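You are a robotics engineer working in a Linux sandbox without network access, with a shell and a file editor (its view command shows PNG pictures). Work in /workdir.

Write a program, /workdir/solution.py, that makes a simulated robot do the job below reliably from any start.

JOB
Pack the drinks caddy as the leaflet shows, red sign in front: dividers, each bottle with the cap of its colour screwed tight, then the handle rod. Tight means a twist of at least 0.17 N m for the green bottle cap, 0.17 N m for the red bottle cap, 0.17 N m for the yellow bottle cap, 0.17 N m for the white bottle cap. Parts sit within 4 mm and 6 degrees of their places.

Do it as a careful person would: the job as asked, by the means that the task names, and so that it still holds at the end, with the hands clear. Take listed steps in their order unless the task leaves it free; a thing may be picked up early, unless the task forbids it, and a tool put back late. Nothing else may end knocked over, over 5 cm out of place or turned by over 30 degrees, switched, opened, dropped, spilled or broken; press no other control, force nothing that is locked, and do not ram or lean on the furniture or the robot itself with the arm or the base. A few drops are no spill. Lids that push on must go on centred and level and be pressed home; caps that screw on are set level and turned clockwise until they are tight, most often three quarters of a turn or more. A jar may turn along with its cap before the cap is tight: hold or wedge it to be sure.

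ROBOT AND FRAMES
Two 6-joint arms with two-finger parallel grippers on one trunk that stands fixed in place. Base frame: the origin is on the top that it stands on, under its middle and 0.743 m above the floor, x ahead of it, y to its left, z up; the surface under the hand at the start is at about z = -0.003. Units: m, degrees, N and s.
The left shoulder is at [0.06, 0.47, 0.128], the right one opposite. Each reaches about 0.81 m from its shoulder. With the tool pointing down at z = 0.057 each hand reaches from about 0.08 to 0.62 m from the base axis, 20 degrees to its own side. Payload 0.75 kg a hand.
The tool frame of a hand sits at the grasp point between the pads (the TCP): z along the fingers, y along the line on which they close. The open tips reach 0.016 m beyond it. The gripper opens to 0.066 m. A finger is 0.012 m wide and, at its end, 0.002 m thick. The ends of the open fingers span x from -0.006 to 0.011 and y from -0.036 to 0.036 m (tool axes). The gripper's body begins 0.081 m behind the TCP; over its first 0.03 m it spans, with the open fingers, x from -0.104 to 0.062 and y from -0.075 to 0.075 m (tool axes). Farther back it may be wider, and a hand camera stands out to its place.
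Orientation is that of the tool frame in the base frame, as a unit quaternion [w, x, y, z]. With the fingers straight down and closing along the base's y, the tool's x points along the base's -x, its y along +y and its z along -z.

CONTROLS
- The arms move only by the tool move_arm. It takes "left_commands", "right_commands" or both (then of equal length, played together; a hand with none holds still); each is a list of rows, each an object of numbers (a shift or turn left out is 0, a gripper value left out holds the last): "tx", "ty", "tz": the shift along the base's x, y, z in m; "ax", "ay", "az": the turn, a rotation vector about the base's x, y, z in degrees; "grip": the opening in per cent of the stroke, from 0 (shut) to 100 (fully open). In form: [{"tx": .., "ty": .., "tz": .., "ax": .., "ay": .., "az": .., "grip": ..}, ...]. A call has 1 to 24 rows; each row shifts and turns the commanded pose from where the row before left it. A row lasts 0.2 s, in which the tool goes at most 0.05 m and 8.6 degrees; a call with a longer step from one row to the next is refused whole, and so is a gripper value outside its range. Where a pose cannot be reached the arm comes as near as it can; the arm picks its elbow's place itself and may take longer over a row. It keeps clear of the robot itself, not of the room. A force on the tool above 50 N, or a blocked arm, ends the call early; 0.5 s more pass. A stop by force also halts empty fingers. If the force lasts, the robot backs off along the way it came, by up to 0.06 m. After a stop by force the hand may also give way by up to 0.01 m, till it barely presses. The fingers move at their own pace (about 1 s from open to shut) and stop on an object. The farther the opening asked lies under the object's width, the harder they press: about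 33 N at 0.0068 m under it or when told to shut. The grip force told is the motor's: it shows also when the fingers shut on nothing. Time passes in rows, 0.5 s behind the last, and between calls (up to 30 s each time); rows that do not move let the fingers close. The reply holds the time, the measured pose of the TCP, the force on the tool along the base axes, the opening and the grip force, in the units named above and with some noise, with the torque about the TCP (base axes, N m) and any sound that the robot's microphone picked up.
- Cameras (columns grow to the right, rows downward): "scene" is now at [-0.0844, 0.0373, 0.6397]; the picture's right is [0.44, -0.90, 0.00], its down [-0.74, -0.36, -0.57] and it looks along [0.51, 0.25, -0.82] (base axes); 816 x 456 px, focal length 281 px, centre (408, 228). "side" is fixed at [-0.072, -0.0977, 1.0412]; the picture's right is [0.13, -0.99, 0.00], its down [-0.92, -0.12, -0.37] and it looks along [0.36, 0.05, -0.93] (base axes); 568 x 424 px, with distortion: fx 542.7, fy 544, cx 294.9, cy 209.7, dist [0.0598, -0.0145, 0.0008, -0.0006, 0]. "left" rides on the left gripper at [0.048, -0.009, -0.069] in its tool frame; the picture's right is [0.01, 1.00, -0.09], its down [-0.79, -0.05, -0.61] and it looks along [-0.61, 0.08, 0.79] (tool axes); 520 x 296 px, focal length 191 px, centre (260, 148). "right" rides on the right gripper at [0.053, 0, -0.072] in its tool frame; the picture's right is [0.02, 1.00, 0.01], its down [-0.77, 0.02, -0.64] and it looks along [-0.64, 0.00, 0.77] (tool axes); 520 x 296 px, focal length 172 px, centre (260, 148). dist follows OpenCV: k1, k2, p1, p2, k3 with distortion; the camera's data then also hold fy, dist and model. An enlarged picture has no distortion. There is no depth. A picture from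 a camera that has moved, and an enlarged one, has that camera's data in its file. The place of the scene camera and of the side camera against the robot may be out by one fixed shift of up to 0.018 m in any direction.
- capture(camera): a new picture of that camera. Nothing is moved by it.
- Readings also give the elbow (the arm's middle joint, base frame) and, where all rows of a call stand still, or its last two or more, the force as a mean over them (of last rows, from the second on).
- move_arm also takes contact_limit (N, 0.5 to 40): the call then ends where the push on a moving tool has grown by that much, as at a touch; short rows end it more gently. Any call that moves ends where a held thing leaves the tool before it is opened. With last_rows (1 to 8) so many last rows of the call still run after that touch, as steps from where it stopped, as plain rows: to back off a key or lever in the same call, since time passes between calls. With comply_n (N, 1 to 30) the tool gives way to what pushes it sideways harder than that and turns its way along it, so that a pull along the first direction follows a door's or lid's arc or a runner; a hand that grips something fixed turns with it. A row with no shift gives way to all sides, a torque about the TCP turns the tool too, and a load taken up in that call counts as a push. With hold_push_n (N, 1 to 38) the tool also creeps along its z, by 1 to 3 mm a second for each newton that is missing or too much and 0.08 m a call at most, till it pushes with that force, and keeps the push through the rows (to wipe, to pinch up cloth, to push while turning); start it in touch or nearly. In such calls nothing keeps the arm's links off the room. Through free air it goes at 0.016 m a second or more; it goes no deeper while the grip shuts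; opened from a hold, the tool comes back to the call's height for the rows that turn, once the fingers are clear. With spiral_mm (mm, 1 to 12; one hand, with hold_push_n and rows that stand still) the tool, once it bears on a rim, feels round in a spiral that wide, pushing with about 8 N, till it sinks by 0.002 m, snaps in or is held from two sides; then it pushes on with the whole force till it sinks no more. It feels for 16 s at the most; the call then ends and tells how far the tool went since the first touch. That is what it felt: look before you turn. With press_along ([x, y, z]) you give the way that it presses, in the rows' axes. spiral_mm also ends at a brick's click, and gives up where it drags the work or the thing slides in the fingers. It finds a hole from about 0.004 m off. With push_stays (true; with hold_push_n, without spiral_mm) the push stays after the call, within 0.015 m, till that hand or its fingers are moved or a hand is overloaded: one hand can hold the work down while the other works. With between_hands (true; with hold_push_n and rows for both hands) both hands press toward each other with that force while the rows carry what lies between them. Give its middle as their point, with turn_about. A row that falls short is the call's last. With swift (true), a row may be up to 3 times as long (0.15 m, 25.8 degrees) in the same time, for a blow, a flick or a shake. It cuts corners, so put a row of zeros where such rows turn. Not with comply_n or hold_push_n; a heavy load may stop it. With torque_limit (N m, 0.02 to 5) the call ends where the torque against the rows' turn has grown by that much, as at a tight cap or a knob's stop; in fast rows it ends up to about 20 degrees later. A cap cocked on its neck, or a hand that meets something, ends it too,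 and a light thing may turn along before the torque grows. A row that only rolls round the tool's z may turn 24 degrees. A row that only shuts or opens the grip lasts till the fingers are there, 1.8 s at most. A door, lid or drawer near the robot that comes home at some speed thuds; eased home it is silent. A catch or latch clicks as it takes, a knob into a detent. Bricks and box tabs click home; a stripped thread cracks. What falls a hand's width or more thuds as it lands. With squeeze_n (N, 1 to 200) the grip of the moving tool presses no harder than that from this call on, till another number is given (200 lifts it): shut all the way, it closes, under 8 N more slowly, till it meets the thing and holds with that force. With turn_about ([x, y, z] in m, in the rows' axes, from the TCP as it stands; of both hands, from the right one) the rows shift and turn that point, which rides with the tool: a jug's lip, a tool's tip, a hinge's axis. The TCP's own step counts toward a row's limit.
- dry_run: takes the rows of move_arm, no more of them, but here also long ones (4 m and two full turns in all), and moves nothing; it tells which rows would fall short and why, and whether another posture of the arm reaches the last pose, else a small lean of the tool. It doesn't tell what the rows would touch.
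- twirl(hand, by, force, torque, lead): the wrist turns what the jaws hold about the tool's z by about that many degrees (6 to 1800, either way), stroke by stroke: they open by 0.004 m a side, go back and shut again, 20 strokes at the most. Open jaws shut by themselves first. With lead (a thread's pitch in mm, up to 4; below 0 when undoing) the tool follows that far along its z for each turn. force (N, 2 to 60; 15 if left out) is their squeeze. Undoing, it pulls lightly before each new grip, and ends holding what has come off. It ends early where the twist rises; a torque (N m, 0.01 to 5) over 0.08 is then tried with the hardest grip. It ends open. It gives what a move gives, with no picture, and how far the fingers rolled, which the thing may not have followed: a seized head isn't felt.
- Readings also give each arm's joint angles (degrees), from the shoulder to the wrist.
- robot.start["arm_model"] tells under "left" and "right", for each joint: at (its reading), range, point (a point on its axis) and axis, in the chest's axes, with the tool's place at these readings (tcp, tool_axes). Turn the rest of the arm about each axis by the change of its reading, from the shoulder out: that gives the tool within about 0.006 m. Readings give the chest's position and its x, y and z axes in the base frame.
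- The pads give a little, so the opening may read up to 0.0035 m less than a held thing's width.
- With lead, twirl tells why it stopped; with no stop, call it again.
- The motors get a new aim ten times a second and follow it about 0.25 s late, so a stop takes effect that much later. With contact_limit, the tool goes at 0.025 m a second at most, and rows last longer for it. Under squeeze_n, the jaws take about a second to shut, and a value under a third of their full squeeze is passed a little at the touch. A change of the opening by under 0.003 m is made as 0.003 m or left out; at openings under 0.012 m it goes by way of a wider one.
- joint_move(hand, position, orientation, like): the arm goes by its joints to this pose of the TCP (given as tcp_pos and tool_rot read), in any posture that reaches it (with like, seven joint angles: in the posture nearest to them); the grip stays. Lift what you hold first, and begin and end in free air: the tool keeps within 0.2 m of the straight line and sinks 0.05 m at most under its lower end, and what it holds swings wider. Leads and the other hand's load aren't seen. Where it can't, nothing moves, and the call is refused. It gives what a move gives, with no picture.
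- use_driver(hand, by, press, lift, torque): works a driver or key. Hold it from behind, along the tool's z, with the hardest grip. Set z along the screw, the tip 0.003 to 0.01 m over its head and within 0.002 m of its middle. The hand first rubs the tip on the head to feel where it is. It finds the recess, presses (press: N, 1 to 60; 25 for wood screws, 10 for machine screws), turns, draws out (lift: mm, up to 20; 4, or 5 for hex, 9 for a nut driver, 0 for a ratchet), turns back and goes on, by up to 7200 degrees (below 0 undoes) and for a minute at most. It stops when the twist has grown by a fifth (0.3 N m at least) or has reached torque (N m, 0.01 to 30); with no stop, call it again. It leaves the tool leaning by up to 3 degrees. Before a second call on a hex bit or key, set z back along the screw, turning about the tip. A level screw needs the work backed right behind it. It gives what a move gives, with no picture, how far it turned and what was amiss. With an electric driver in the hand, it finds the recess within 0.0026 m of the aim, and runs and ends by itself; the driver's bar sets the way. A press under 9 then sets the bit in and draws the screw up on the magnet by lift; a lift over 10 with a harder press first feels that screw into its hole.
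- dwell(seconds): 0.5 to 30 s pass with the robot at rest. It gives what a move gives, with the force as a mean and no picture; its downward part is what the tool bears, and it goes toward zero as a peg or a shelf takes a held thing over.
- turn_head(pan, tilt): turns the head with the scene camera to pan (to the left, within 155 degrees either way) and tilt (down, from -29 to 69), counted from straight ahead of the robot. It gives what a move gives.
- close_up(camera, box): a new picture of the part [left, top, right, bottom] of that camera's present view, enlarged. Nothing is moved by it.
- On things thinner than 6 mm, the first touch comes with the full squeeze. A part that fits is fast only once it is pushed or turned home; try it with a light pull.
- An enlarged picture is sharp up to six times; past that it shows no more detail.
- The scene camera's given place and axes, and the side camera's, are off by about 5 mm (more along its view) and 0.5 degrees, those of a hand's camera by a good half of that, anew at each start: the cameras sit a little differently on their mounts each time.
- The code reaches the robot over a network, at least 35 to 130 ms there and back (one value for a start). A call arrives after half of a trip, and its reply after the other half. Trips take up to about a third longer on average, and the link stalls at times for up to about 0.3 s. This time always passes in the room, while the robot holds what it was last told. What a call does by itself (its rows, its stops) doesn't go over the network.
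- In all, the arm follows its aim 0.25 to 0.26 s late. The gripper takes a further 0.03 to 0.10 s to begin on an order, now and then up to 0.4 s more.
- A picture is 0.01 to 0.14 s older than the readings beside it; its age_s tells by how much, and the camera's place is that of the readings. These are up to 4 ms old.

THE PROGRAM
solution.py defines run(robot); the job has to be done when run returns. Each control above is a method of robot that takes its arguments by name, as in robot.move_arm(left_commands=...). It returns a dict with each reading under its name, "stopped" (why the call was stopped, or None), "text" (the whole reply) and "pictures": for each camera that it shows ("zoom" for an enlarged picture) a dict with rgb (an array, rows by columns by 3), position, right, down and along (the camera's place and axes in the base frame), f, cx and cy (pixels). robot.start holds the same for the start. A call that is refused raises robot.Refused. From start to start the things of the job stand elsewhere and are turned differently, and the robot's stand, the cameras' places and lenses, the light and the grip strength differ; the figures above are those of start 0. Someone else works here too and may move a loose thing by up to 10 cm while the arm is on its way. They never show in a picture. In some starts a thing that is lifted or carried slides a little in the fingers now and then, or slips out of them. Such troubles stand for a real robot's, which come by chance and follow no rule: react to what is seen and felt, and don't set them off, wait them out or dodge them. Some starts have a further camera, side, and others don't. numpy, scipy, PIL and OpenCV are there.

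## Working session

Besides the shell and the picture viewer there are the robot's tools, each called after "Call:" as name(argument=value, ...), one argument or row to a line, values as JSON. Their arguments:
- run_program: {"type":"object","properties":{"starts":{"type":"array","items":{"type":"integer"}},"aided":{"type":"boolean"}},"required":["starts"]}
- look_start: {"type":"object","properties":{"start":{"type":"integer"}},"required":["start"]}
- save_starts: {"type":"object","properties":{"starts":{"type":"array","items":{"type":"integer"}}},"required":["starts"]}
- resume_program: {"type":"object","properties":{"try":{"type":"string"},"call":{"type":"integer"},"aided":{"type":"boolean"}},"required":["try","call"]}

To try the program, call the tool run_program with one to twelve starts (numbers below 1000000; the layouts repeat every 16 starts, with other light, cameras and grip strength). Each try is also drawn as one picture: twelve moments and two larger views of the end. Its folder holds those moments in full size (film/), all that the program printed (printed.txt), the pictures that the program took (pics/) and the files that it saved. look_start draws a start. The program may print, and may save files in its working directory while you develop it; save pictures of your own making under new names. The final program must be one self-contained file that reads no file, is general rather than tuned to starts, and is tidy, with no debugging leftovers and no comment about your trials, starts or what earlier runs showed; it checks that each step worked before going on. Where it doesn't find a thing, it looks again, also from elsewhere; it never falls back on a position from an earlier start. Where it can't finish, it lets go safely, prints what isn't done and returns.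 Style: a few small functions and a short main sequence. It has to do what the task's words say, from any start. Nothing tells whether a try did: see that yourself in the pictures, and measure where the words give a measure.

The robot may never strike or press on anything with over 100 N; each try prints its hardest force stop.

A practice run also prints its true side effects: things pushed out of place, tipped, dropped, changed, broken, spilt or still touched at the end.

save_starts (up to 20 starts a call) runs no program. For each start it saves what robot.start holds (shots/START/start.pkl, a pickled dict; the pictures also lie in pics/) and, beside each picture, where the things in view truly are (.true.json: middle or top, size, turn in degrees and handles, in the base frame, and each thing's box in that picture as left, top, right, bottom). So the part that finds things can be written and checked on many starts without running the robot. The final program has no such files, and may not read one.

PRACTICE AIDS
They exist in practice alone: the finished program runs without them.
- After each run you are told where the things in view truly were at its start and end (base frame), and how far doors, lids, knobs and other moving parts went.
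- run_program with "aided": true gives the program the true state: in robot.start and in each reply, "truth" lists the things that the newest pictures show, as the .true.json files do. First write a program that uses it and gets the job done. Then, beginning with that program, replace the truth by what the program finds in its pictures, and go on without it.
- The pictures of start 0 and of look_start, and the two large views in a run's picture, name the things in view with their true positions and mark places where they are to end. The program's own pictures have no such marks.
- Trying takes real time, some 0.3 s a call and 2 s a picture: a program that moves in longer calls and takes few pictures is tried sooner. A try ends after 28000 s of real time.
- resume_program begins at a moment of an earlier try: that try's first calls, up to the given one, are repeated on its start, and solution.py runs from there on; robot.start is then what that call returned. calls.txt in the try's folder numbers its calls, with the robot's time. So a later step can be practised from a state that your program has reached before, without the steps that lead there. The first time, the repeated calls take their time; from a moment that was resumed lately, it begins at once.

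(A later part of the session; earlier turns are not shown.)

```bash
cd /workdir && ls && wc -l src/* && cat dev/build.sh && cat src/a_geometry.py src/b_shapes.py
```

```text
__pycache__
dev
pics
runs
shots
solution.py
src
start0
w
  111 src/a_geometry.py
  181 src/b_shapes.py
  222 src/c_vision.py
  209 src/d_arm.py
  150 src/e_finding.py
   90 src/f_planning.py
  257 src/g_handling.py
  297 src/h_job.py
 1517 total
#!/bin/bash
# build.sh [experiment [checkpoint file]]
cd /workdir
if [ -z "$1" ]; then cat src/*.py > solution.py; else cat src/*.py dev/hook.py dev/$1.py > solution.py; fi
if [ -n "$2" ]; then echo "CP = '$(cat $2)'" >> solution.py; echo "FROM = ${3:-$(basename $2 .txt | cut -c4-)}" >> solution.py; fi
python3 -m py_compile solution.py
"""Pack the drinks caddy: dividers, bottles, caps, handle rod."""
from contextlib import contextmanager, suppress
from functools import lru_cache
from itertools import product

import cv2
import numpy as np
from numpy.linalg import inv, norm
from scipy.spatial import ConvexHull
from scipy.spatial.transform import Rotation

MM = 0.001


class Trouble(Exception):
    """A step that did not work."""


# ---------------------------------------------------------------- geometry

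def rot(*vector):
    """Rotation matrix of a rotation vector in degrees."""
    return Rotation.from_rotvec(np.ravel(vector).astype(float), degrees=True).as_matrix()


def rotvec(R):
    return Rotation.from_matrix(R[:3, :3]).as_rotvec(degrees=True)


def pose(p=(0, 0, 0), R=np.eye(3)):
    T = np.eye(4)
    T[:3, :3], T[:3, 3] = R, p
    return T


def apply(T, points):
    return np.asarray(points) @ T[:3, :3].T + T[:3, 3]


def nudged(T, shift=(0, 0, 0), turn=(0, 0, 0)):
    """T shifted, and turned about its own origin, along the base axes."""
    return pose(T[:3, 3] + shift, rot(turn) @ T[:3, :3])


def raised(T, height):
    return nudged(T, (0, 0, height))


def gap(A, B):
    """The shift and the turn that take pose A to pose B."""
    return B[:3, 3] - A[:3, 3], rotvec(B[:3, :3] @ A[:3, :3].T)


def along(T, distance):
    """T moved along its own z."""
    return nudged(T, distance * T[:3, 2])


def unit(v):
    return np.asarray(v, float) / norm(v)


def capped(v, most):
    return v * min(1, most / (norm(v) + 1e-9))


def heading(T):
    return np.degrees(np.arctan2(T[1, 0], T[0, 0]))


def wrap(angle, period=360):
    return (angle + period / 2) % period - period / 2


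def grid(*axes):
    return np.stack(np.meshgrid(*axes, indexing="ij"), -1).reshape(-1, len(axes)).astype(float)


def span(half, step):
    n = np.ceil(half / step)
    return np.arange(-n, n + 1) * step


class Placed:
    """Something with a pose T. It may ride on a carrier, and then keeps its seat on that."""

    def __init__(self, seat, carrier=None):
        self.seat, self.carrier = seat, carrier

    @property
    def T(self):
        return self.carrier.T @ self.seat if self.carrier else self.seat

    @T.setter
    def T(self, T):
        self.seat = inv(self.carrier.T) @ T if self.carrier else T

    def ride(self, carrier):
        self.carrier, self.T = carrier, self.T

    def rides(self, thing):
        return self is thing or bool(self.carrier and self.carrier.rides(thing))

    def hinge(self, rider):
        """The frame in which a rider's small shifts and turns are told."""
        return pose(rider.T[:3, 3], self.T[:3, :3])

    def frame(self):
        return self.carrier.hinge(self) if self.carrier else pose(self.T[:3, 3])


# ---------------------------------------------------------------- shapes (mm, at scale 1)

class Shape:
    """Convex solids and sample points on their edges. Marks add edges but hide nothing.

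    It goes into its place along its way, tip first. Aliases are motions after which it looks much the same.
    """

    def __init__(self, solids, marks=(), spacing=2.0, crease=0.8, way=(0, 0, -1), tip=(0, 0, 0), aliases=()):
        self.way, self.tip, self.aliases = np.array(way), tip, aliases
        hulls = [ConvexHull(points) for points in [*solids, *marks]]
        self.planes = [np.unique(h.equations.round(5), axis=0) for h in hulls[:len(solids)]]
        self.corners = np.vstack(solids)
        self.middle, self.radius = (self.corners.min(0) + self.corners.max(0)) / 2, norm(np.ptp(self.corners, axis=0)) / 2
        self.skin = np.vstack([self.surface(h) for h in hulls[:len(solids)]])
        rows = np.vstack([self.edge_rows(h, k, spacing) for k, h in enumerate(hulls)])
        points, n1, n2, owner = rows[:, :3], rows[:, 6:9], rows[:, 9:12], rows[:, 13]
        mark, sharp = owner >= len(solids), (n1 * n2).sum(1) < crease
        a, b, c = (self.inside(points + 0.1 * (i * n1 + j * n2), owner) & ~mark
                   for i, j in ((1, -1), (-1, 1), (1, 1)))
        concave = sharp & c & (a != b)
        n1[concave & a] *= -1
        n2[concave & b] *= -1
        keep = np.where(mark, sharp, ~(a | b | c) | concave)
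        self.points, self.tangents, self.n1, self.n2 = np.split(rows[keep, :12], 4, axis=1)
        self.lengths, self.sharp = rows[keep, 12], sharp[keep]

    @staticmethod
    def edge_rows(hull, owner, spacing):
        rows, normals = [], hull.equations[:, :3]
        for i, neighbours in enumerate(hull.neighbors):
            for j in neighbours[(neighbours > i) & (normals[neighbours] @ normals[i] < 0.9999)]:
                a, b = hull.points[np.intersect1d(hull.simplices[i], hull.simplices[j])]
                n = int(np.ceil(norm(b - a) / spacing))
                rest = np.r_[unit(b - a), normals[i], normals[j], norm(b - a) / n, owner]
                rows += [np.r_[a + (k + 0.5) / n * (b - a), rest] for k in range(n)]
        return np.array(rows)

    @staticmethod
    def surface(hull, spacing=6):
        weights = grid(*[np.linspace(0, 1, int(norm(np.ptp(hull.points, axis=0)) / spacing) + 2)] * 2)
        weights = weights[weights.sum(1) < 1.001]
        points = (np.c_[weights, 1 - weights.sum(1)] @ hull.points[hull.simplices]).reshape(-1, 3)
        return np.vstack([hull.points, points[np.unique(points // spacing, axis=0, return_index=True)[1]]])

    def distance(self, points):
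        """How near the nearest of the points comes; below 0 if one is inside."""
        near = points[((points > self.corners.min(0) - 30) & (points < self.corners.max(0) + 30)).all(1)]
        return min((p[:, :3] @ near.T + p[:, 3:]).max(0).min(initial=30) for p in self.planes)

    def inside(self, points, owner=-1):
        return np.any([((points @ p[:, :3].T + p[:, 3]).max(1) < 0) & (owner != k)
                       for k, p in enumerate(self.planes)], axis=0)

    def outline(self, eye):
        """The samples on silhouettes, and on creases that face the eye."""
        rays = eye - self.points
        front1, front2 = (rays * self.n1).sum(1) > 0, (rays * self.n2).sum(1) > 0
        return np.flatnonzero((front1 != front2) | (front1 & self.sharp))

    def hides(self, eye, points, margin=-0.15):
        rays = points - eye
        end, hidden = 1 - 0.5 / norm(rays, axis=1), np.zeros(len(points), bool)
        for p in self.planes:
            slope = rays @ p[:, :3].T + 1e-12
            t = -(p[:, :3] @ eye + p[:, 3] - margin) / slope
            enter, leave = np.where(slope < 0, t, 0).max(1), np.where(slope > 0, t, 1).min(1)
            hidden |= np.maximum(enter, 0) < np.minimum(leave, end)
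        return hidden


def circle(radius, n=32):
    a = np.arange(n) * 2 * np.pi / n
    return radius * np.c_[np.cos(a), np.sin(a)]


def prism(outline, axis, *levels):
    return np.vstack([np.insert(np.array(outline, float), axis, v, axis=1) for v in levels])


def rounded(a, b, c):
    corner = np.array([(a, b - c), (a - 0.3 * c, b - 0.3 * c), (a - c, b)])
    return np.vstack([corner * signs for signs in grid((-1, 1), (-1, 1))])


FLOOR, RIB_TOP, WALL_TOP, POST_X, HOLE_Z, CADDY_TOP = 8.0, 53.4, 55.2, 65.0, 179.0, 195.7
DIVIDER_TOP, NECK_TOP, CAP_TOP, ROD_END = 66.0, 124.0, 18.0, 83.5


def caddy_shape():
    """x runs from post to post; the red sign is on the -y wall."""
    solids, marks = [grid((-60.4, 60.4), (-50.7, 50.7), (0, FLOOR))], []
    for e in (-1, 1):
        end = (e * 60.4, e * 69.5)
        solids += [grid((-69.5, 69.5), (e * 50.7, e * 57), (0, WALL_TOP)),
                   grid(end, (-57, 57), (0, WALL_TOP)),
                   grid(end, (-15.5, 15.5), (WALL_TOP, 166.5)),
                   prism(circle(CADDY_TOP - HOLE_Z) + (0, HOLE_Z), 0, *end)]
        marks.append(prism(circle(7.6, 24) + (0, HOLE_Z), 0, *end))
        for rib in ((-5.2, -3.2), (3.2, 5.2)):
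            solids += [grid((e * 57.7, e * 60.4), rib, (FLOOR, RIB_TOP)),
                       grid(rib, (e * 48, e * 50.7), (FLOOR, RIB_TOP))]
    return Shape(solids, marks)


def divider_shape(half, slot_on_top):
    top = DIVIDER_TOP
    side = [(half - 2, 0), (half, 4), (half, top - 18), (half - 18, top)]
    side += [(5, top), (3, top - 4), (3, 0)] if slot_on_top else [(3, top), (3, 4), (5, 0)]
    bridge = grid((-3, 3), (-2.5, 2.5), (0, 30) if slot_on_top else (30, top))
    return Shape([prism(np.array(side) * (e, 1), 1, -2.5, 2.5) for e in (-1, 1)] + [bridge],
                 aliases=[pose((0, 0, z * MM)) for z in range(-15, 25, 5) if z])


def bottle_shape():
    body = np.vstack([prism(rounded(21, 16, 6.5), 2, 0), prism(rounded(25, 20, 6.5), 2, 3, 91.5),
                      prism(circle(15, 16), 2, 107)])
    collar, neck = prism(circle(16.6), 2, 107, 108.7), prism(circle(13), 2, 108.7, NECK_TOP)
    label = grid((-18, 18), (-20.1, 20.1), (51, 79.3))
    return Shape([body, collar, neck], [label], crease=0.3, aliases=[pose(R=rot(0, 0, yaw)) for yaw in range(20, 180, 20)])


def fingertip_shape(opening):
    """The last 26 mm of both fingers, in the tool frame."""
    g = opening / 2
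    tips = Shape([np.vstack([grid((-1.3, 8.3), (e * g, e * (g + 1.8)), (16,)),
                             grid((-9.3, 14.2), (e * (g + 1.9), e * (g + 11.5)), (-10,))])
                  for e in (-1, 1)], spacing=1, crease=-1)
    tips.n2[tips.points[:, 2] < -9] = tips.n1[tips.points[:, 2] < -9]
    return tips


@lru_cache(None)
def hand_shape(opening):
    """Fingers, rail, wrist and camera bracket, in the tool frame."""
    g = opening / 2
    sections = ((16, -1.3, 8.3, 0, 2), (-38, -19, 25, 3.5, 24), (-60, -28, 34, 5, 26), (-81, -18, 24, 5, 26))
    fingers = [np.vstack([grid((x0, x1), (e * (g + y0), e * (g + y1)), (z,)) for z, x0, x1, y0, y1 in sections])
               for e in (-1, 1)]
    boxes = (((-33, 24), (-75, 75), (-110, -81)), ((-38, 24), (-30, 30), (-230, -110)),
             ((-108, -38), (-22, 22), (-158, -111)), ((24, 62), (-10, 10), (-110, -85)))
    return Shape(fingers + [grid(*b) for b in boxes], spacing=200)


CADDY, BOTTLE = caddy_shape(), bottle_shape()
LONG, SHORT = divider_shape(60, True), divider_shape(50, False)
CAP = Shape([np.vstack([prism(circle(17.5), 2, 0, CAP_TOP - 1.4), prism(circle(16.4), 2, CAP_TOP)])], crease=0.7)
ROD = Shape([np.vstack([prism(circle(7, 24), 0, 4 - ROD_END, ROD_END - 4),
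                        prism(circle(5.2, 24), 0, -ROD_END, ROD_END)])],
            way=(1, 0, 0), tip=(ROD_END, 0, 0), aliases=[pose((x * MM, 0, 0)) for x in range(-27, 28, 3) if x])


class Body(Placed):
    """A shape in the room."""

    def __init__(self, name, shape, seat=np.eye(4), scale=1.0, carrier=None):
        super().__init__(seat, carrier)
        self.name, self.shape, self.scale, self.known = name, shape, scale, False

    def world(self, points):
        return apply(self.T, np.asarray(points) * self.scale * MM)

    def local(self, points):
        return apply(inv(self.T), points) / (self.scale * MM)

    def at(self, point, R=np.eye(3)):
        """The seat, on this body, of a frame at one of its points."""
        return pose(np.asarray(point) * self.scale * MM, R)

    def bounds(self, margin=0.0):
        corners = self.shape.corners
        return self.world(grid(*zip(corners.min(0) - margin, corners.max(0) + margin)))

    def distance(self, other):
        """How near another body comes, in mm; 30 at the most."""
        if norm(self.local(other.world(other.shape.middle)) - self.shape.middle) > 1.1 * (self.shape.radius + other.shape.radius) + 30:
            return 30
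        return min(self.shape.distance(self.local(other.world(other.shape.points[::3]))),
                   other.shape.distance(other.local(self.world(self.shape.corners))))
```

```bash
cd /workdir && cat src/c_vision.py
```

```text
# ---------------------------------------------------------------- fitting shapes to pictures

def camera_pose(picture):
    U, _, Vt = np.linalg.svd(np.c_[picture["right"], picture["down"], picture["along"]])
    return pose(picture["position"], U @ Vt)


class View(Placed):
    """A picture at the pose of its camera, and the hands that block its sight."""

    def __init__(self, picture, camera, hands=()):
        super().__init__(np.eye(4), camera)
        self.f, self.centre = picture["f"], np.array([picture["cx"], picture["cy"]]) - 0.5
        self.rgb = np.asarray(picture["rgb"], np.uint8)
        self.size = np.array(self.rgb.shape[1::-1])
        self.log = np.log(cv2.GaussianBlur(self.rgb.astype(np.float32), (0, 0), 0.7) + 25)
        self.hands, self.distances, self.maps, self.margin = hands, None, {}, 0.7

    def project(self, points):
        x = apply(inv(self.T), points)
        return self.centre + self.f * x[..., :2] / np.maximum(x[..., 2:], MM)

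    def pixels(self, points, motions):
        """Columns and rows of the points after each of many motions (4 x 4)."""
        x = np.float32((inv(self.T) @ motions)[:, :3]) @ np.float32(np.c_[points, np.ones(len(points))].T)
        return np.float32(self.f) * x[:, :2] / np.maximum(x[:, 2:], MM) + np.float32(self.centre)[:, None]

    def sample(self, maps, layers, points, motions):
        """For each motion, the mean over the points of what their layers of the maps hold."""
        u, v = np.int32(self.pixels(points, motions) + 0.5).swapaxes(0, 1)
        inside = (u >= 0) & (u < self.size[0]) & (v >= 0) & (v < self.size[1])
        return (maps[layers, v * inside, u * inside] * inside).sum(1) / max(len(points), 1)

    def contains(self, X):
        uv = self.project(X)
        return (apply(inv(self.T), X)[:, 2] > 0.02) & (uv > 3).all(1) & (uv < self.size - 4).all(1)

    def visible(self, X, bodies):
        """Indices of the points of the first body that are in the picture and not hidden."""
        eye, uv, index = self.T[:3, 3], self.project(X), np.flatnonzero(self.contains(X))
        for other in [*self.hands, *bodies]:
            box = self.project(other.bounds(5))
            if len(index) and (box.min(0) < uv[index].max(0)).all() and (box.max(0) > uv[index].min(0)).all():
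                margin = -0.15 if other is bodies[0] else self.margin if other in bodies or self.rides(other.carrier) else 5
                index = index[~other.shape.hides(other.local(eye), other.local(X[index]), margin)]
        return index

    def edges(self, body, others=()):
        """Indices of the body's edge samples that can be seen."""
        index = body.shape.outline(body.local(self.T[:3, 3]))
        return index[self.visible(body.world(body.shape.points[index]), list(dict.fromkeys([body, *others])))]

    def tints(self):
        """Log red/green and green/blue of each pixel, against the picture's grey."""
        return -np.diff(self.log - np.median(self.log[::4, ::4], axis=(0, 1)), axis=2)

    def tint(self, X, bodies):
        """The tint of the more colourful half of the points in sight."""
        u, v = np.int32(self.project(X[self.visible(X, bodies)]) + 0.5).T
        tints = self.tints()[v, u]
        strength = norm(tints, axis=1)
        return np.median(tints[strength >= np.median(strength)], axis=0) if len(u) else np.zeros(2)

    def trace(self, body, index):
        """Place, pixel, image direction and weight (by image length) of edge samples."""
        shape = body.shape
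        X = body.world(shape.points[index])
        uv = self.project(X)
        way = (self.project(body.world(shape.points[index] + 0.01 * shape.tangents[index])) - uv) * 100
        size = norm(way, axis=1) + 1e-9
        return X, uv, way / size[:, None], np.minimum(size * shape.lengths[index], 6) / 6

    def nearest_edges(self, uv, way, sigma):
        """The offset across each sample to the likeliest picture edge, and a weight from 0 to 1."""
        steps = span(int(2.5 * sigma + 3), 1)
        lines = uv[:, None] + steps[:, None] * (way[:, ::-1] * (-1, 1))[:, None]
        profile = np.mean([cv2.remap(self.log, (lines + a * way[:, None]).astype(np.float32), None,
                                     cv2.INTER_LINEAR, borderMode=cv2.BORDER_REPLICATE)
                           for a in (-1.5, 0, 1.5)], axis=0)
        slope = norm(profile[:, 2:] - profile[:, :-2], axis=2)
        a, b, c = slope[:, :-2], slope[:, 1:-1], slope[:, 2:]
        peak = (b > a) & (b >= c)
        offset = peak * (steps[2:-2] + 0.5 * (c - a) / np.maximum(2 * b - a - c, 1e-6))
        weight = peak * b ** 2 / (b ** 2 + 0.1 ** 2) * (0.5 + 0.5 * b / (slope.max(1, keepdims=True) + 1e-6))
        weight = weight * np.exp(-0.5 * (offset / sigma) ** 2)
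        best = np.arange(len(uv)), weight.argmax(1)
        return offset[best], weight[best]

    def closeness(self, tolerance):
        """For each of 8 edge directions, a map of how near such an edge is, less the local mean."""
        if self.distances is None:
            smooth = cv2.GaussianBlur(self.log, (0, 0), 0.8)
            gx, gy = (cv2.Sobel(smooth, cv2.CV_32F, *d) for d in ((1, 0), (0, 1)))
            strongest = (gx ** 2 + gy ** 2).argmax(2)[..., None]
            gx, gy = (np.take_along_axis(g, strongest, 2)[..., 0] for g in (gx, gy))
            edges = cv2.Canny(np.int16(gx * 500), np.int16(gy * 500), 45, 100, L2gradient=True) > 0
            angle = np.degrees(np.arctan2(gy, gx)) + 90
            self.distances = [cv2.distanceTransform(np.uint8(~edges | (abs(wrap(angle - 22.5 * k, 180)) > 20)),
                                                    cv2.DIST_L2, 3) for k in range(8)]
        if tolerance not in self.maps:
            maps = [np.exp(-0.5 * np.minimum(d / tolerance, 9) ** 2) for d in self.distances]
            self.maps[tolerance] = np.array([m - 0.7 * cv2.blur(m, (8 * tolerance + 1,) * 2) for m in maps])
        return self.maps[tolerance]


def fit(views, bodies, free, others=(), sigmas=(3, 2, 1.3, 1), scale_sd=0.0):
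    """Move the free things till the bodies' edges lie on those in the pictures.

    free maps each thing to six standard deviations (mm, degrees) of its present pose.
    Returns the share of the visible edges that the pictures show, of each body and of "all".
    """
    things = list(free)
    sd = np.r_[np.ravel([free[t] for t in things]), scale_sd]
    moved = np.zeros(len(sd))
    for sigma in sigmas:
        seen = [(v, b, v.edges(b, [*bodies, *others])) for v in views for b in bodies]
        for _ in range(2):
            A, y, tally = np.eye(len(sd)), -moved, {b: np.zeros(2) for b in bodies}
            for view, body, index in (s for s in seen if len(s[2])):
                X, uv, way, length = view.trace(body, index)
                offset, weight = view.nearest_edges(uv, way, sigma)
                tally[body] += weight @ length, length.sum()
                across, T = way[:, ::-1] * (-1, 1), view.T
                g = np.c_[across * view.f, -((uv - view.centre) * across).sum(1)] @ T[:3, :3].T
                g /= ((X - T[:3, 3]) @ T[:3, 2])[:, None]
                J = np.zeros((len(X), len(sd)))
                J[:, -1] = (g * (X - body.T[:3, 3])).sum(1)
                for k, thing in enumerate(things):
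                    if body.rides(thing) != view.rides(thing):
                        F = thing.frame()
                        R = F[:3, :3] * (1 if body.rides(thing) else -1)
                        J[:, 6 * k:6 * k + 6] = np.c_[g @ R * MM, np.radians(np.cross(X - F[:3, 3], g)) @ R]
                J, weight = J * sd, weight * length / (2 * sigma ** 2)
                A, y = A + J.T @ (J * weight[:, None]), y + J.T @ (weight * offset)
            step = np.linalg.solve(A, y)
            moved += step
            for thing, change in zip(things, (sd * step)[:-1].reshape(-1, 1, 6)):
                thing.T = motions_of(thing, change)[0] @ thing.T
            for body in bodies:
                body.scale *= 1 + scale_sd * step[-1]
    return {b: found / (total + 3) for b, (found, total) in {**tally, "all": sum(tally.values())}.items()}


def resolve(views, body, others):
    """Of the poses in which a body looks much the same, take the one whose edges the pictures show best."""
    start, results = body.T, []
    for alias in [np.eye(4), *body.shape.aliases] if body.shape.aliases else ():
        body.T, evidence = start @ alias, 0 if results else 1
        fit(views, [body], {body: [1, 1, 1, 0.1, 0.1, 5]}, others, (1.5,))
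        for view in views:
            _, uv, way, length = view.trace(body, view.edges(body, others))
            evidence += length @ (view.nearest_edges(uv, way, 1)[1] - 0.35) if len(uv) else 0
        results.append((evidence, body.T if results else start))
    body.T = max(results, key=lambda result: result[0], default=(0, start))[1]


class Outline:
    """A sample of the edges that a view shows of some bodies, to try many small motions on."""

    def __init__(self, view, bodies, others=(), count=160):
        traces = [view.trace(b, view.edges(b, [*bodies, *others])) for b in bodies]
        X, _, way, length = (np.concatenate(column) for column in zip(*traces))
        direction = np.round(np.degrees(np.arctan2(way[:, 1], way[:, 0])) / 22.5).astype(int) % 8
        weight = length / np.sqrt(np.bincount(direction, length)[direction] + 3)
        pick = np.searchsorted(np.cumsum(weight), np.linspace(0.001, 0.999, count * (len(X) > 8)) * weight.sum())
        self.view, self.points, self.direction = view, X[pick], direction[pick]

    def scores(self, motions, maps):
        return self.view.sample(maps, self.direction, self.points, motions)


def motions_of(thing, changes):
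    """The motions (4 x 4) that shift a thing and turn it about its origin by rows of mm and degrees."""
    origin, axes = thing.frame()[:3, 3], thing.frame()[:3, :3]
    motions = np.tile(np.eye(4), (len(changes), 1, 1))
    motions[:, :3, :3] = Rotation.from_rotvec(changes[:, 3:] @ axes.T, degrees=True).as_matrix()
    motions[:, :3, 3] = origin - motions[:, :3, :3] @ origin + changes[:, :3] @ axes.T * MM
    return motions


def peaks(scores, places, apart, count):
    """Indices of the best scores whose places lie apart from each other."""
    scores, found = np.array(scores, float), []
    while len(found) < count and np.isfinite(scores).any():
        found.append(scores.argmax())
        scores[norm(places - places[found[-1]], axis=1) < apart] = -np.inf
    return found


def search(thing, sd, views, bodies, others=()):
    """Move one thing to where the pictures agree best, within a few standard deviations (mm, degrees)."""
    outlines = [o for view in views for o in [Outline(view, bodies, others)] if o.points.size]
    random, steps = np.random.default_rng(0), np.zeros((1, 6))

    def motions(steps):
        return inv(motions_of(thing, steps * sd)) if views[0].rides(thing) else motions_of(thing, steps * sd)

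    spreads = [norm(o.view.pixels(o.points, motions(random.normal(size=(50, 6)))).std(0), axis=0).mean() for o in outlines]
    for width, count, keep in ((1.3, 5000, 8), (0.4, 500, 5), (0.15, 500, 1)) if outlines else ():
        steps = (steps[:, None] + width * random.normal(size=(count, 6))).reshape(-1, 6)
        scores = np.mean([o.scores(motions(steps), o.view.closeness(int(np.clip(spread * width ** 0.6 / 7, 2, 12))))
                          for o, spread in zip(outlines, spreads)], axis=0)
        places = np.hstack([o.view.pixels(o.points[::20], motions(steps)).reshape(len(steps), -1) for o in outlines])
        steps = steps[peaks(scores - 0.002 * (steps ** 2).sum(1), places, 0.8 * norm(spreads), keep)]
    thing.T = motions_of(thing, steps * sd)[0] @ thing.T


def match(thing, sd, views, bodies, others, widths=(0, 1, 1.7, 3)):
    """Fit one thing, searching ever more widely till the pictures show most of the bodies' edges. Returns that share."""
    start, results = thing.T, []
    for width in widths:
        thing.T = start
        if width:
            search(thing, width * np.array(sd), views, bodies, others)
        share = fit(views, bodies, {thing: max(width, 1) * np.array(sd)}, others)["all"]
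        results.append((share - 0.01 * len(results), thing.T))
        if share > 0.6:
            break
    share, thing.T = max(results, key=lambda result: result[0])
    return share
```

```bash
cd /workdir && cat src/d_arm.py src/e_finding.py src/f_planning.py
```

```text
# ---------------------------------------------------------------- the robot

DOWN = np.diag([-1.0, 1.0, -1.0])
STILL = (0, 0, 0)
STROKE = 66.0
PINCH = np.array([3.5, 0, 9]) * MM
UPPER_ARM, FOREARM, HAND = 0.306, 0.3, 0.2
HAND_CORNERS = np.vstack([grid((-33, 24), (-75, 0, 75), (-81,)), (62, 0, -65), (-108, 0, -111)]) * MM
BASE_REACH = (0.1, 0.08, 0.03)


class Arm(Placed):
    """One arm. Its pose is the true one: the reading plus the error that the cameras last showed."""

    def __init__(self, rig, name):
        self.rig, self.name, self.side, self.carrier = rig, name, 1 if name == "left" else -1, None
        self.shoulder = np.add(rig.state["arm_model"][name]["point"][1], rig.state["chest position"])
        self.error, self.seen, self.drag, self.failures = np.zeros((2, 3)), None, [1.5] * 3, []
        self.load, self.origin, self.bracing = None, None, False
        self.update()
        self.camera = Placed(inv(self.read) @ camera_pose(rig.state["pictures"][name]), self)

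    def reading(self, name):
        return np.array(self.rig.state[f"{self.name}_{name}"])

    def update(self):
        position, quaternion, width = map(self.reading, ("tcp_pos", "tool_rot", "grip_width"))
        self.read = pose(position, Rotation.from_quat(np.roll(quaternion, -1)).as_matrix())
        self.seat, self.opening = nudged(self.read, *self.error), width / MM

    @Placed.T.setter
    def T(self, T):
        self.seat, self.error = T, np.array(gap(self.read, T))

    def hinge(self, rider):
        return self.T @ pose(PINCH)

    def hand(self):
        return Body(self.name, hand_shape(round(self.opening)), carrier=self)

    def doubt(self):
        """Standard deviations of its pose (mm, degrees): they grow with the way since the last look."""
        if self.seen is None:
            return np.array([8, 8, 8, 3, 3, 4.5])
        shift, turn = gap(self.seen, self.read)
        way = 20 * norm(shift) + 0.04 * norm(turn)
        return np.array([1, 1, 1, 0.35, 0.35, 0.45]) * (min(1 + way, 5) if way > 0.04 or self.opening < STROKE - 3 else 0.1)

    def pivot(self):
        """The frame that is steered: at the tip of the load, or else the tool's."""
        return pose(apply(inv(self.T), self.load.world(self.load.shape.tip))) if self.load else np.eye(4)

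    def expected(self, T):
        """The reading at a true pose. The present error counts less the farther off that is."""
        return nudged(T, *-self.error * max(0, 1 - norm(T[:3, 3] - self.T[:3, 3]) / 0.3))

    def joints(self, T):
        """Stretch (0 to 1), then forearm roll, wrist pitch and wrist roll in degrees, for a tool pose."""
        T = self.expected(T)
        wrist = T[:3, 3] - HAND * T[:3, 2] - self.shoulder
        reach = norm(wrist)
        across = unit([-wrist[1], wrist[0], 0])
        bend = np.arccos(np.clip((FOREARM ** 2 + reach ** 2 - UPPER_ARM ** 2) / (2 * FOREARM * reach), -1, 1))
        forearm, z = rot(np.degrees(bend) * across) @ unit(wrist), T[:3, 2]
        bent = z * np.copysign(1, self.reading("joint angles")[5])
        x = np.cross(unit(np.cross(forearm, bent)), z)
        angles = (np.arctan2(bent @ across, bent @ np.cross(across, forearm)), np.arccos(forearm @ z),
                  np.arctan2(np.cross(x, T[:3, 0]) @ z, x @ T[:3, 0]))
        return reach / (UPPER_ARM + FOREARM), *np.degrees(angles)

    def slack(self, T):
        """How far a pose is inside the arm's range: below 0 out of reach, 1 or more at ease."""
        stretch, twist, pitch, roll = self.joints(T)
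        T = self.expected(T)
        x, y, _ = along(T, -HAND)[:3, 3]
        from_base = (apply(T, HAND_CORNERS) - self.shoulder) * (1, -self.side, 1) - BASE_REACH
        return min((0.985 - stretch) / 0.06, (stretch - 0.25) / 0.1, (100 - abs(twist)) / 40,
                   (120 - pitch) / 10, (pitch - 15) / 20, (168 - abs(roll)) / 20,
                   (np.hypot(x, max(y * self.side, 0)) - 0.065) / 0.025, from_base.max(1).min() / 0.025)

    def line(self, start, goal, step):
        """Poses along a straight line. They turn about the vertical, the way round that the wrist allows."""
        roll = self.joints(goal)[3] - self.joints(start)[3] if norm(gap(start, goal)[1]) > 20 else 0
        start, goal = start @ self.pivot(), goal @ self.pivot()
        *_, z, w = Rotation.from_matrix((goal @ inv(start))[:3, :3]).as_quat()
        yaw = wrap(2 * np.degrees(np.arctan2(z, w)) + roll) - roll
        shift, tilt = gap(start, nudged(goal, turn=(0, 0, -yaw)))
        n = int(max(norm(shift) / step, (norm(tilt) + abs(yaw)) / 8)) + 1
        return [nudged(nudged(start, t * shift, t * tilt), turn=(0, 0, t * yaw)) @ inv(self.pivot())
                for t in np.arange(n + 1) / n]

    def send(self, rows):
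        """Play rows of (shift, turn) or (shift, turn, opening in mm)."""
        rows = [dict(zip(("tx", "ty", "tz", "ax", "ay", "az", "grip"),
                         map(float, [*row[0], *row[1], *(min(100, 100 * g / STROKE) for g in row[2:])])))
                for row in rows]
        for k in range(0, len(rows), 24):
            self.rig.call("move_arm", **{f"{self.name}_commands": rows[k:k + 24]})

    def move(self, goal, step=0.03):
        poses = [nudged(T, *-self.error) for T in self.line(self.T, goal, step)]
        self.send([gap(a, b) for a, b in zip(poses, poses[1:])])

    def reach(self, goal, step=0.03):
        """Move, and make up for it if the soft joints fall well short."""
        self.move(goal, step)
        if norm(self.miss(goal)[0]) > 8:
            self.move(goal, 0.01)

    def swing(self, goal, pitch):
        """Go by the joints, to the posture whose wrist is bent by about that much."""
        T = nudged(goal, *-self.error)
        self.rig.call("joint_move", hand=self.name, position=T[:3, 3].tolist(),
                      orientation=np.roll(Rotation.from_matrix(T[:3, :3]).as_quat(), 1).tolist(),
                      like=[*self.reading("joint angles")[:4].tolist(), 0, pitch, 0])
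        self.seen = None

    def miss(self, goal):
        """The shift in mm and the turn that the pivot still has to make to a goal."""
        shift, turn = gap(self.T @ self.pivot(), goal @ self.pivot())
        return shift / MM, turn

    def shift(self, shift, turn):
        """Shift the pivot by so many mm, and turn the tool about it."""
        self.move(nudged(self.T @ self.pivot(), shift * MM, capped(turn, 12)) @ inv(self.pivot()), 0.005)

    def settle(self, goal):
        """Creep onto a pose close by."""
        for _ in range(8):
            shift, turn = self.miss(goal)
            if norm(shift) > 0.7 or norm(turn) > 0.8:
                self.shift(capped(0.7 * shift, 3), 0.7 * turn)

    def feed(self, goal, way=(0, 0, -1), step=4.0, limit=4.0):
        """Go to a goal along a way in short steps that mend the sideways error. False if something blocks it."""
        way, aheads = np.array(way), []
        while len(aheads) < 7 or aheads[-7] - aheads[-1] > 1.5:
            shift, turn = self.miss(goal)
            ahead = shift @ way
            aheads.append(ahead)
            if ahead < 1 and norm(turn) < 3:
                break
            self.shift(capped(0.8 * (shift - ahead * way), 6) + min(step, ahead + 1.5) * (ahead >= 1) * way, 0.8 * turn)
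            push = -self.reading("ft_force") @ way
            if push > max(np.median(self.drag[-15:]), 1) + limit:
                return False
            if way[2] < -0.5 and ahead - self.miss(goal)[0] @ way > step / 2:
                self.drag.append(push)
        return aheads[-1] < 1

    def roll(self, angle):
        """Turn the wrist clockwise. Returns the twist against that, in N m."""
        rows, z = int(abs(angle) / 21) + 1, self.read[:3, 2]
        self.send([(STILL, angle / rows * z)] * rows)
        return -z @ self.reading("moment")

    def grip(self, opening):
        self.send([(STILL, STILL, opening)])


class Rig:
    """The robot: its last readings, its two arms and its cameras."""

    def __init__(self, robot):
        self.robot, self.state = robot, dict(robot.start)
        self.left, self.right = self.arms = [Arm(self, name) for name in ("left", "right")]
        self.head = Placed(camera_pose(self.state["pictures"]["scene"]))
        self.parts = {name: Body(name, shape) for kind, shape in KINDS.items() for name in TINTS if name.endswith(kind)}
        self.caddy, self.rod, self.clarity, self.table = self.parts["caddy"], self.parts["rod"], 0.62, 0.0

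    def known(self):
        return [part for part in self.parts.values() if part.known]

    def packed(self):
        return [part for part in self.known() if part.rides(self.caddy)]

    def call(self, control, **arguments):
        reply = getattr(self.robot, control)(**arguments)
        self.state.update({key: value for key, value in reply.items() if key != "pictures"})
        for arm in self.arms:
            arm.update()
        if reply["stopped"]:
            raise Trouble(reply["stopped"])
        return reply

    def aim_head(self, pan, tilt):
        self.call("turn_head", pan=pan, tilt=tilt)
        self.head.T = camera_pose(self.call("capture", camera="scene")["pictures"]["scene"])

    def view(self, points, arm=None):
        """A picture from an arm's camera or from the head, enlarged to the given points."""
        name, camera = (arm.name, arm.camera) if arm else ("scene", self.head)
        whole = View(self.state["pictures"][name], camera)
        uv = np.clip(whole.project(points), 0, whole.size)
        half = np.clip(max(np.ptp(uv, axis=0) / whole.size) / 2, 1 / 12, 1 / 2) * whole.size
        middle = np.clip((uv.min(0) + uv.max(0)) / 2, half, whole.size - half)
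        box = [int(v) for v in (*(middle - half), *(middle + half))]
        picture = self.call("close_up", camera=name, box=box)["pictures"]["zoom"]
        return View(picture, camera, [a.hand() for a in self.arms])

    def calibrate(self, arm):
        """Find where the hand camera truly sits, from the open fingertips in its picture."""
        tips = Body("fingertips", fingertip_shape(arm.opening), carrier=arm)
        view = self.view(tips.bounds(8), arm)
        view.hands, sd = [], [4, 4, 4, 0.05, 0.05, 0.05]
        search(arm.camera, sd, [view], [tips])
        return fit([view], [tips], {arm.camera: sd})[tips]


# ---------------------------------------------------------------- finding the parts

ZONE = ((0.04, 0.6), (-0.27, 0.45))
IN_SIGHT = np.array([(0.1, -0.2, 0), (0.1, 0.42, 0), (0.56, -0.22, 0.15), (0.52, 0.42, 0.05)])
TINTS = {"caddy": (0.14, 0.23), "long divider": (0.13, 0.21), "short divider": (0.24, 0.27), "rod": (0.11, 0.27),
         "green cap": (-0.48, 0.43), "red cap": (0.83, 0), "yellow cap": (0.13, 0.88), "white cap": (0, -0.04),
         "green bottle": (-0.06, 0.52), "red bottle": (0.9, -0.27), "yellow bottle": (0.25, 0.9),
         "white bottle": (0.01, -0.02)}
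KINDS = {"caddy": CADDY, "bottle": BOTTLE, "cap": CAP, "long divider": LONG, "short divider": SHORT, "rod": ROD}
YAW_STEP = {BOTTLE: 15, CAP: 180}
REST_HEIGHT = {CADDY: 0, BOTTLE: 5 * MM, ROD: 25 * MM}


def freedom(body, slide, sink, turn):
    """Standard deviations of the pose of a body at rest: all stand upright but the rod."""
    tilt = min(turn, 3) if body.shape is ROD else 0.1
    return [slide, slide, sink, tilt, tilt, turn * (body.shape is not CAP)]


def tint_error(tints, name):
    """How far tints are from a part's own, which may look paler or deeper."""
    own = np.array(TINTS[name])
    return norm(tints - np.clip(tints @ own / (own @ own), 0.7, 1.6)[..., None] * own, axis=-1)


def coloured_points(shape):
    """Where a shape shows its colour: a bottle does on its shoulder."""
    return shape.skin[abs(shape.skin[:, 2] - 94) < 8] if shape is BOTTLE else shape.skin


def colour_error(view, body, others, name):
    return tint_error(view.tint(body.world(coloured_points(body.shape)), [body, *others]), name)


def wrong_colour(rig, view, part):
    """Whether another part of the same shape is seen in its place."""
    errors = {other: colour_error(view, part, rig.known(), other.name) for other in rig.parts.values() if other.shape is part.shape}
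    return errors[part] > min(errors.values()) + 0.15


def proposals(view, part, height, others, count):
    """Upright bodies, anywhere in the zone, where the picture has the part's edges and colour."""
    shape, scale, tile, rows = part.shape, part.scale, 0.14, []
    colour = np.exp(-0.5 * (tint_error(view.tints(), part.name) / (0.06 + 0.08 * norm(TINTS[part.name]))) ** 2)
    skin = np.random.default_rng(0).choice(coloured_points(shape), 40)
    offsets = grid(*[np.arange(-tile / 2, tile / 2, 5 * MM)] * 2, (0, ))
    motions = motions_of(Placed(np.eye(4)), np.c_[offsets / MM, 0 * offsets])
    for middle in grid(*(np.arange(low + tile / 2, high + tile / 3, tile) for low, high in ZONE), (height,)):
        for yaw in range(0, 180, YAW_STEP.get(shape, 5)):
            trial = Body("", shape, pose(middle, rot(0, 0, yaw)), scale)
            coloured = view.sample(colour[None], 0, trial.world(skin), motions)
            near = np.flatnonzero(coloured > 0.15)
            if len(near):
                scores = Outline(view, [trial], count=100).scores(motions[near], view.closeness(3))
                scores = scores * view.contains(trial.bounds()).mean() + 0.3 * np.minimum(coloured[near], 0.6)
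                rows += [(scores[k], *(middle + offsets[near[k]]), yaw) for k in peaks(scores, offsets[near], 0.025, 5)]
    rows, found = np.reshape(rows, (-1, 5)), []
    for place in rows[peaks(rows[:, 0], rows[:, 1:4], 0.02, 8 * count), 1:4]:
        here = rows[norm(rows[:, 1:4] - place, axis=1) < 0.012]
        turns = np.c_[np.cos(np.radians(2 * here[:, 4])), np.sin(np.radians(2 * here[:, 4]))]
        found.append([Body("", shape, pose(row[1:4], rot(0, 0, row[4])), scale)
                      for row in here[peaks(here[:, 0], turns, 0.9, 4 if shape is BOTTLE else 1)]])
    found = [bodies for bodies in found if in_sight(view, bodies[0], others) > 0.5 and not overlaps(bodies[0], others, 6)]
    return sum(found[:count], [])


def overlaps(body, others, depth=2.3):
    """Whether it lies within another body. Thin parts stand well apart."""
    points = body.world(np.vstack([body.shape.skin, body.shape.corners.mean(0)]))
    return any(other.shape.distance(other.local(points)) < (3 if {body.shape, other.shape} == {LONG, SHORT} else -depth)
               for other in others)


def in_sight(view, body, others):
    return len(view.edges(body, others)) / max(len(view.edges(body)), 1)


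def merit(view, body, others):
    """How much a body at its pose looks like the part that it is named for."""
    share = fit([view], [body], {body: freedom(body, 2, 1, 2)}, others, (1.5, 1))[body]
    return share * min(1, 0.5 + in_sight(view, body, others)) - colour_error(view, body, others, body.name)


def locate(rig, view, wanted, least):
    """Search a picture for parts of one shape, and tell them by colour. The first one found gives the scale."""
    shape, first = wanted[0].shape, not rig.known()
    others = [other for other in rig.known() if not any(other.rides(part) for part in wanted)]
    height = rig.table + REST_HEIGHT.get(shape, 8 * MM)
    trials = [Body(part.name, shape, body.T, part.scale * size) for part in wanted
              for body in proposals(view, part, height, others, 4 - first) for size in ((0.94, 1, 1.06) if first else (1,))]
    for body in trials * (2 if shape is CADDY else 1):
        search(body, freedom(body, 3, 2, 5), [view], [body], others)
        fit([view], [body], {body: freedom(body, 3, 2, 4)}, others, scale_sd=0.03 * first)
    for _ in wanted:
        merits = {body: merit(view, body, others) for body in trials if not overlaps(body, others)}
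        best = max(merits, key=merits.get, default=None)
        if not best or merits[best] < least:
            return False
        part = rig.parts[best.name]
        part.carrier, part.T, part.scale, part.known = None, best.T, best.scale, True
        others, trials = [*others, part], [body for body in trials if body.name != best.name]
    return True


def face_sign(view, caddy):
    """Turn the caddy's frame so that its -y wall is the one with the red sign."""
    if caddy.local(view.T[:3, 3])[1] > 0:
        caddy.T = nudged(caddy.T, turn=(0, 0, 180))
    red_green, green_blue = view.tint(caddy.world(grid(span(36, 6), (-57.3,), range(15, 42, 4))), [caddy])
    if red_green - green_blue < 0.08:
        caddy.T = nudged(caddy.T, turn=(0, 0, 180))


def find_missing(rig, view, least):
    for shape in KINDS.values():
        missing = [part for part in rig.parts.values() if part.shape is shape and not part.known]
        if missing and (shape is CADDY or rig.caddy.known):
            for part in missing:
                part.scale = rig.caddy.scale
            locate(rig, view, missing, least)
            if shape is CADDY and rig.caddy.known:
                face_sign(view, rig.caddy)


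def find_caddy(rig):
    """Find the caddy and what it holds by the head camera, also if it was moved."""
    caddy = rig.caddy
    for arm in rig.arms:
        arm.seen = None
    for margin, widths in ((30, (1, 2)), (130, (4, 8, 10))):
        view = rig.view(caddy.bounds(margin))
        if match(caddy, freedom(caddy, 5, 0.2, 2.5), [view], rig.packed(), rig.known(), widths) > 0.45:
            return
    view = rig.view(IN_SIGHT)
    if not locate(rig, view, [caddy], 0.33):
        raise Trouble("the caddy cannot be found")
    face_sign(view, caddy)


def recheck(rig, shape):
    """See by the head camera whether any loose part of a shape has been moved."""
    loose = [part for part in rig.known() if part.shape is shape and not part.carrier]
    view = loose and rig.view(IN_SIGHT)
    for part in loose:
        twin, others = Body(part.name, shape, part.T, part.scale), [other for other in rig.known() if other is not part]
        search(twin, freedom(twin, 3, 2, 5), [view], [twin], others)
        if in_sight(view, twin, others) > 0.3 and merit(view, twin, others) < 0.3:
            locate(rig, view, [part], 0.5)


# ---------------------------------------------------------------- planning

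CRASH = 1000


def clearances(rig, T, opening, load=None, ignore=None):
    """The room in mm between each part and a hand at T with its load."""
    tool = Placed(T)
    moving = [Body("", hand_shape(round(opening)), carrier=tool)]
    moving += [Body("", load.shape, load.seat, load.scale, tool)] if load else []
    return np.array([min(body.distance(part) for body in moving) for part in rig.known()
                     if not part.rides(ignore) and not part.rides(load)] + [30])


def leg_cost(rig, arm, start, goal, bound=CRASH):
    """The length of a straight move, plus penalties for passing near things or the ends of the arm's range."""
    cost, widest = norm(gap(start, goal)[0]), -np.inf
    for T in arm.line(start, goal, 0.01):
        room = clearances(rig, T, arm.opening, arm.load)
        low = (apply(T, arm.pivot()[:3, 3])[2] - rig.table) / MM - 15
        cost += 0.75 * (np.maximum(1 - np.r_[room, low] / 25, 0) ** 3).sum() + CRASH * (room < np.minimum(widest - 4, 3)).any()
        cost += 10 * max(0.2 - arm.slack(T), 0) + 1.5 * max(T[0, 3] - 0.45, 0)
        widest = np.maximum(widest, room)
        if cost > bound:
            break
    return cost


def detours(rig, arm, T):
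    """Ways (cost, poses) from a pose into the open: up or aside, and from there on toward the arm's own side."""
    sides = ((0, 0), (-0.06, 0), (0.06, 0), (-0.11, 0), (0.11, 0), (0, 0.1 * arm.side))
    ends = [nudged(T, (*side, up)) for up in (0, 0.04, 0.09, 0.14) for side in sides]
    ways = sorted(((leg_cost(rig, arm, T, end), [end]) for end in ends), key=lambda way: way[0])
    return ways + [(cost + leg_cost(rig, arm, end, far), [end, far]) for cost, (end,) in ways[:8]
                   for far in [nudged(end, (0, 0.18 * arm.side, 0))]]


def travel(rig, arm, goal):
    """Go to a pose by the cheapest way: straight, or by a detour at either end."""
    best, stops = leg_cost(rig, arm, arm.T, goal), []
    if best > norm(gap(arm.T, goal)[0]) + 0.1:
        ways = [(a + b + norm(gap(A[-1], B[-1])[0]), a + b, A, B)
                for (a, A), (b, B) in product(detours(rig, arm, arm.T), detours(rig, arm, goal))]
        for least, ends, A, B in sorted(ways, key=lambda way: way[0]):
            cost = ends + leg_cost(rig, arm, A[-1], B[-1], min(best, CRASH) - ends) if least < 0.9 * best else best
            if cost < best:
                best, stops = cost, A + B[::-1]
    if best > CRASH:
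        raise Trouble(f"there is no free way for the {arm.name} hand")
    for T in (*stops, goal):
        if norm(np.r_[arm.miss(T)]) > 12 or T is goal:
            arm.reach(T)


def grasp(part, point, azimuth, tilt):
    """The pose of the tool, in the part's frame, that pinches one of its points."""
    return part.at(point, rot(0, 0, azimuth) @ rot(0, tilt, 0) @ DOWN) @ pose(-PINCH)


def ease(rig, arm, T, opening, part):
    """How comfortable a hand pose is: below 0 it is out of reach or collides, 1 is all that can be asked.

    Each grip that has failed there halves it.
    """
    slack = min(arm.slack(T), arm.slack(raised(T, 0.08)) + 0.1, arm.slack(along(T, -0.06)) + 0.1, 1)
    failures = sum(norm(shift) < 0.01 and norm(turn) < 35 for shift, turn in (gap(F, T) for F in arm.failures))
    return slack if slack < 0 else min(2 * slack, 1, clearances(rig, T, opening, ignore=part).min() / 15) / 2 ** failures


def choose(rig, arms, part, grasps, goals, opening):
    """The best (merit, arm, grasp, goal) to take a part from where it is to one of the goals.

    The first arm is taken if it does well enough.
    """
    options = []
    for arm in arms:
        if any(option[0] > 0.3 for option in options):
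            break
        rated = {}
        for hold, bonus in grasps:
            T = part.T @ hold
            here = ease(rig, arm, T, opening, part) + 0.2
            bonus -= 0.0005 * norm(gap(arm.T, T)[1]) + 0.1 * norm(gap(arm.T, T)[0])
            for goal in goals if here > 0 else ():
                key = tuple((goal.T @ hold).round(3).flat)
                there = rated[key] = rated.get(key) or ease(rig, arm, goal.T @ hold, opening - 6, part)
                options.append((min(here, there) + 0.1 * (here + there) + bonus, arm, hold, goal))
    return max(options, key=lambda option: option[0], default=(-1, None, None, None))
```

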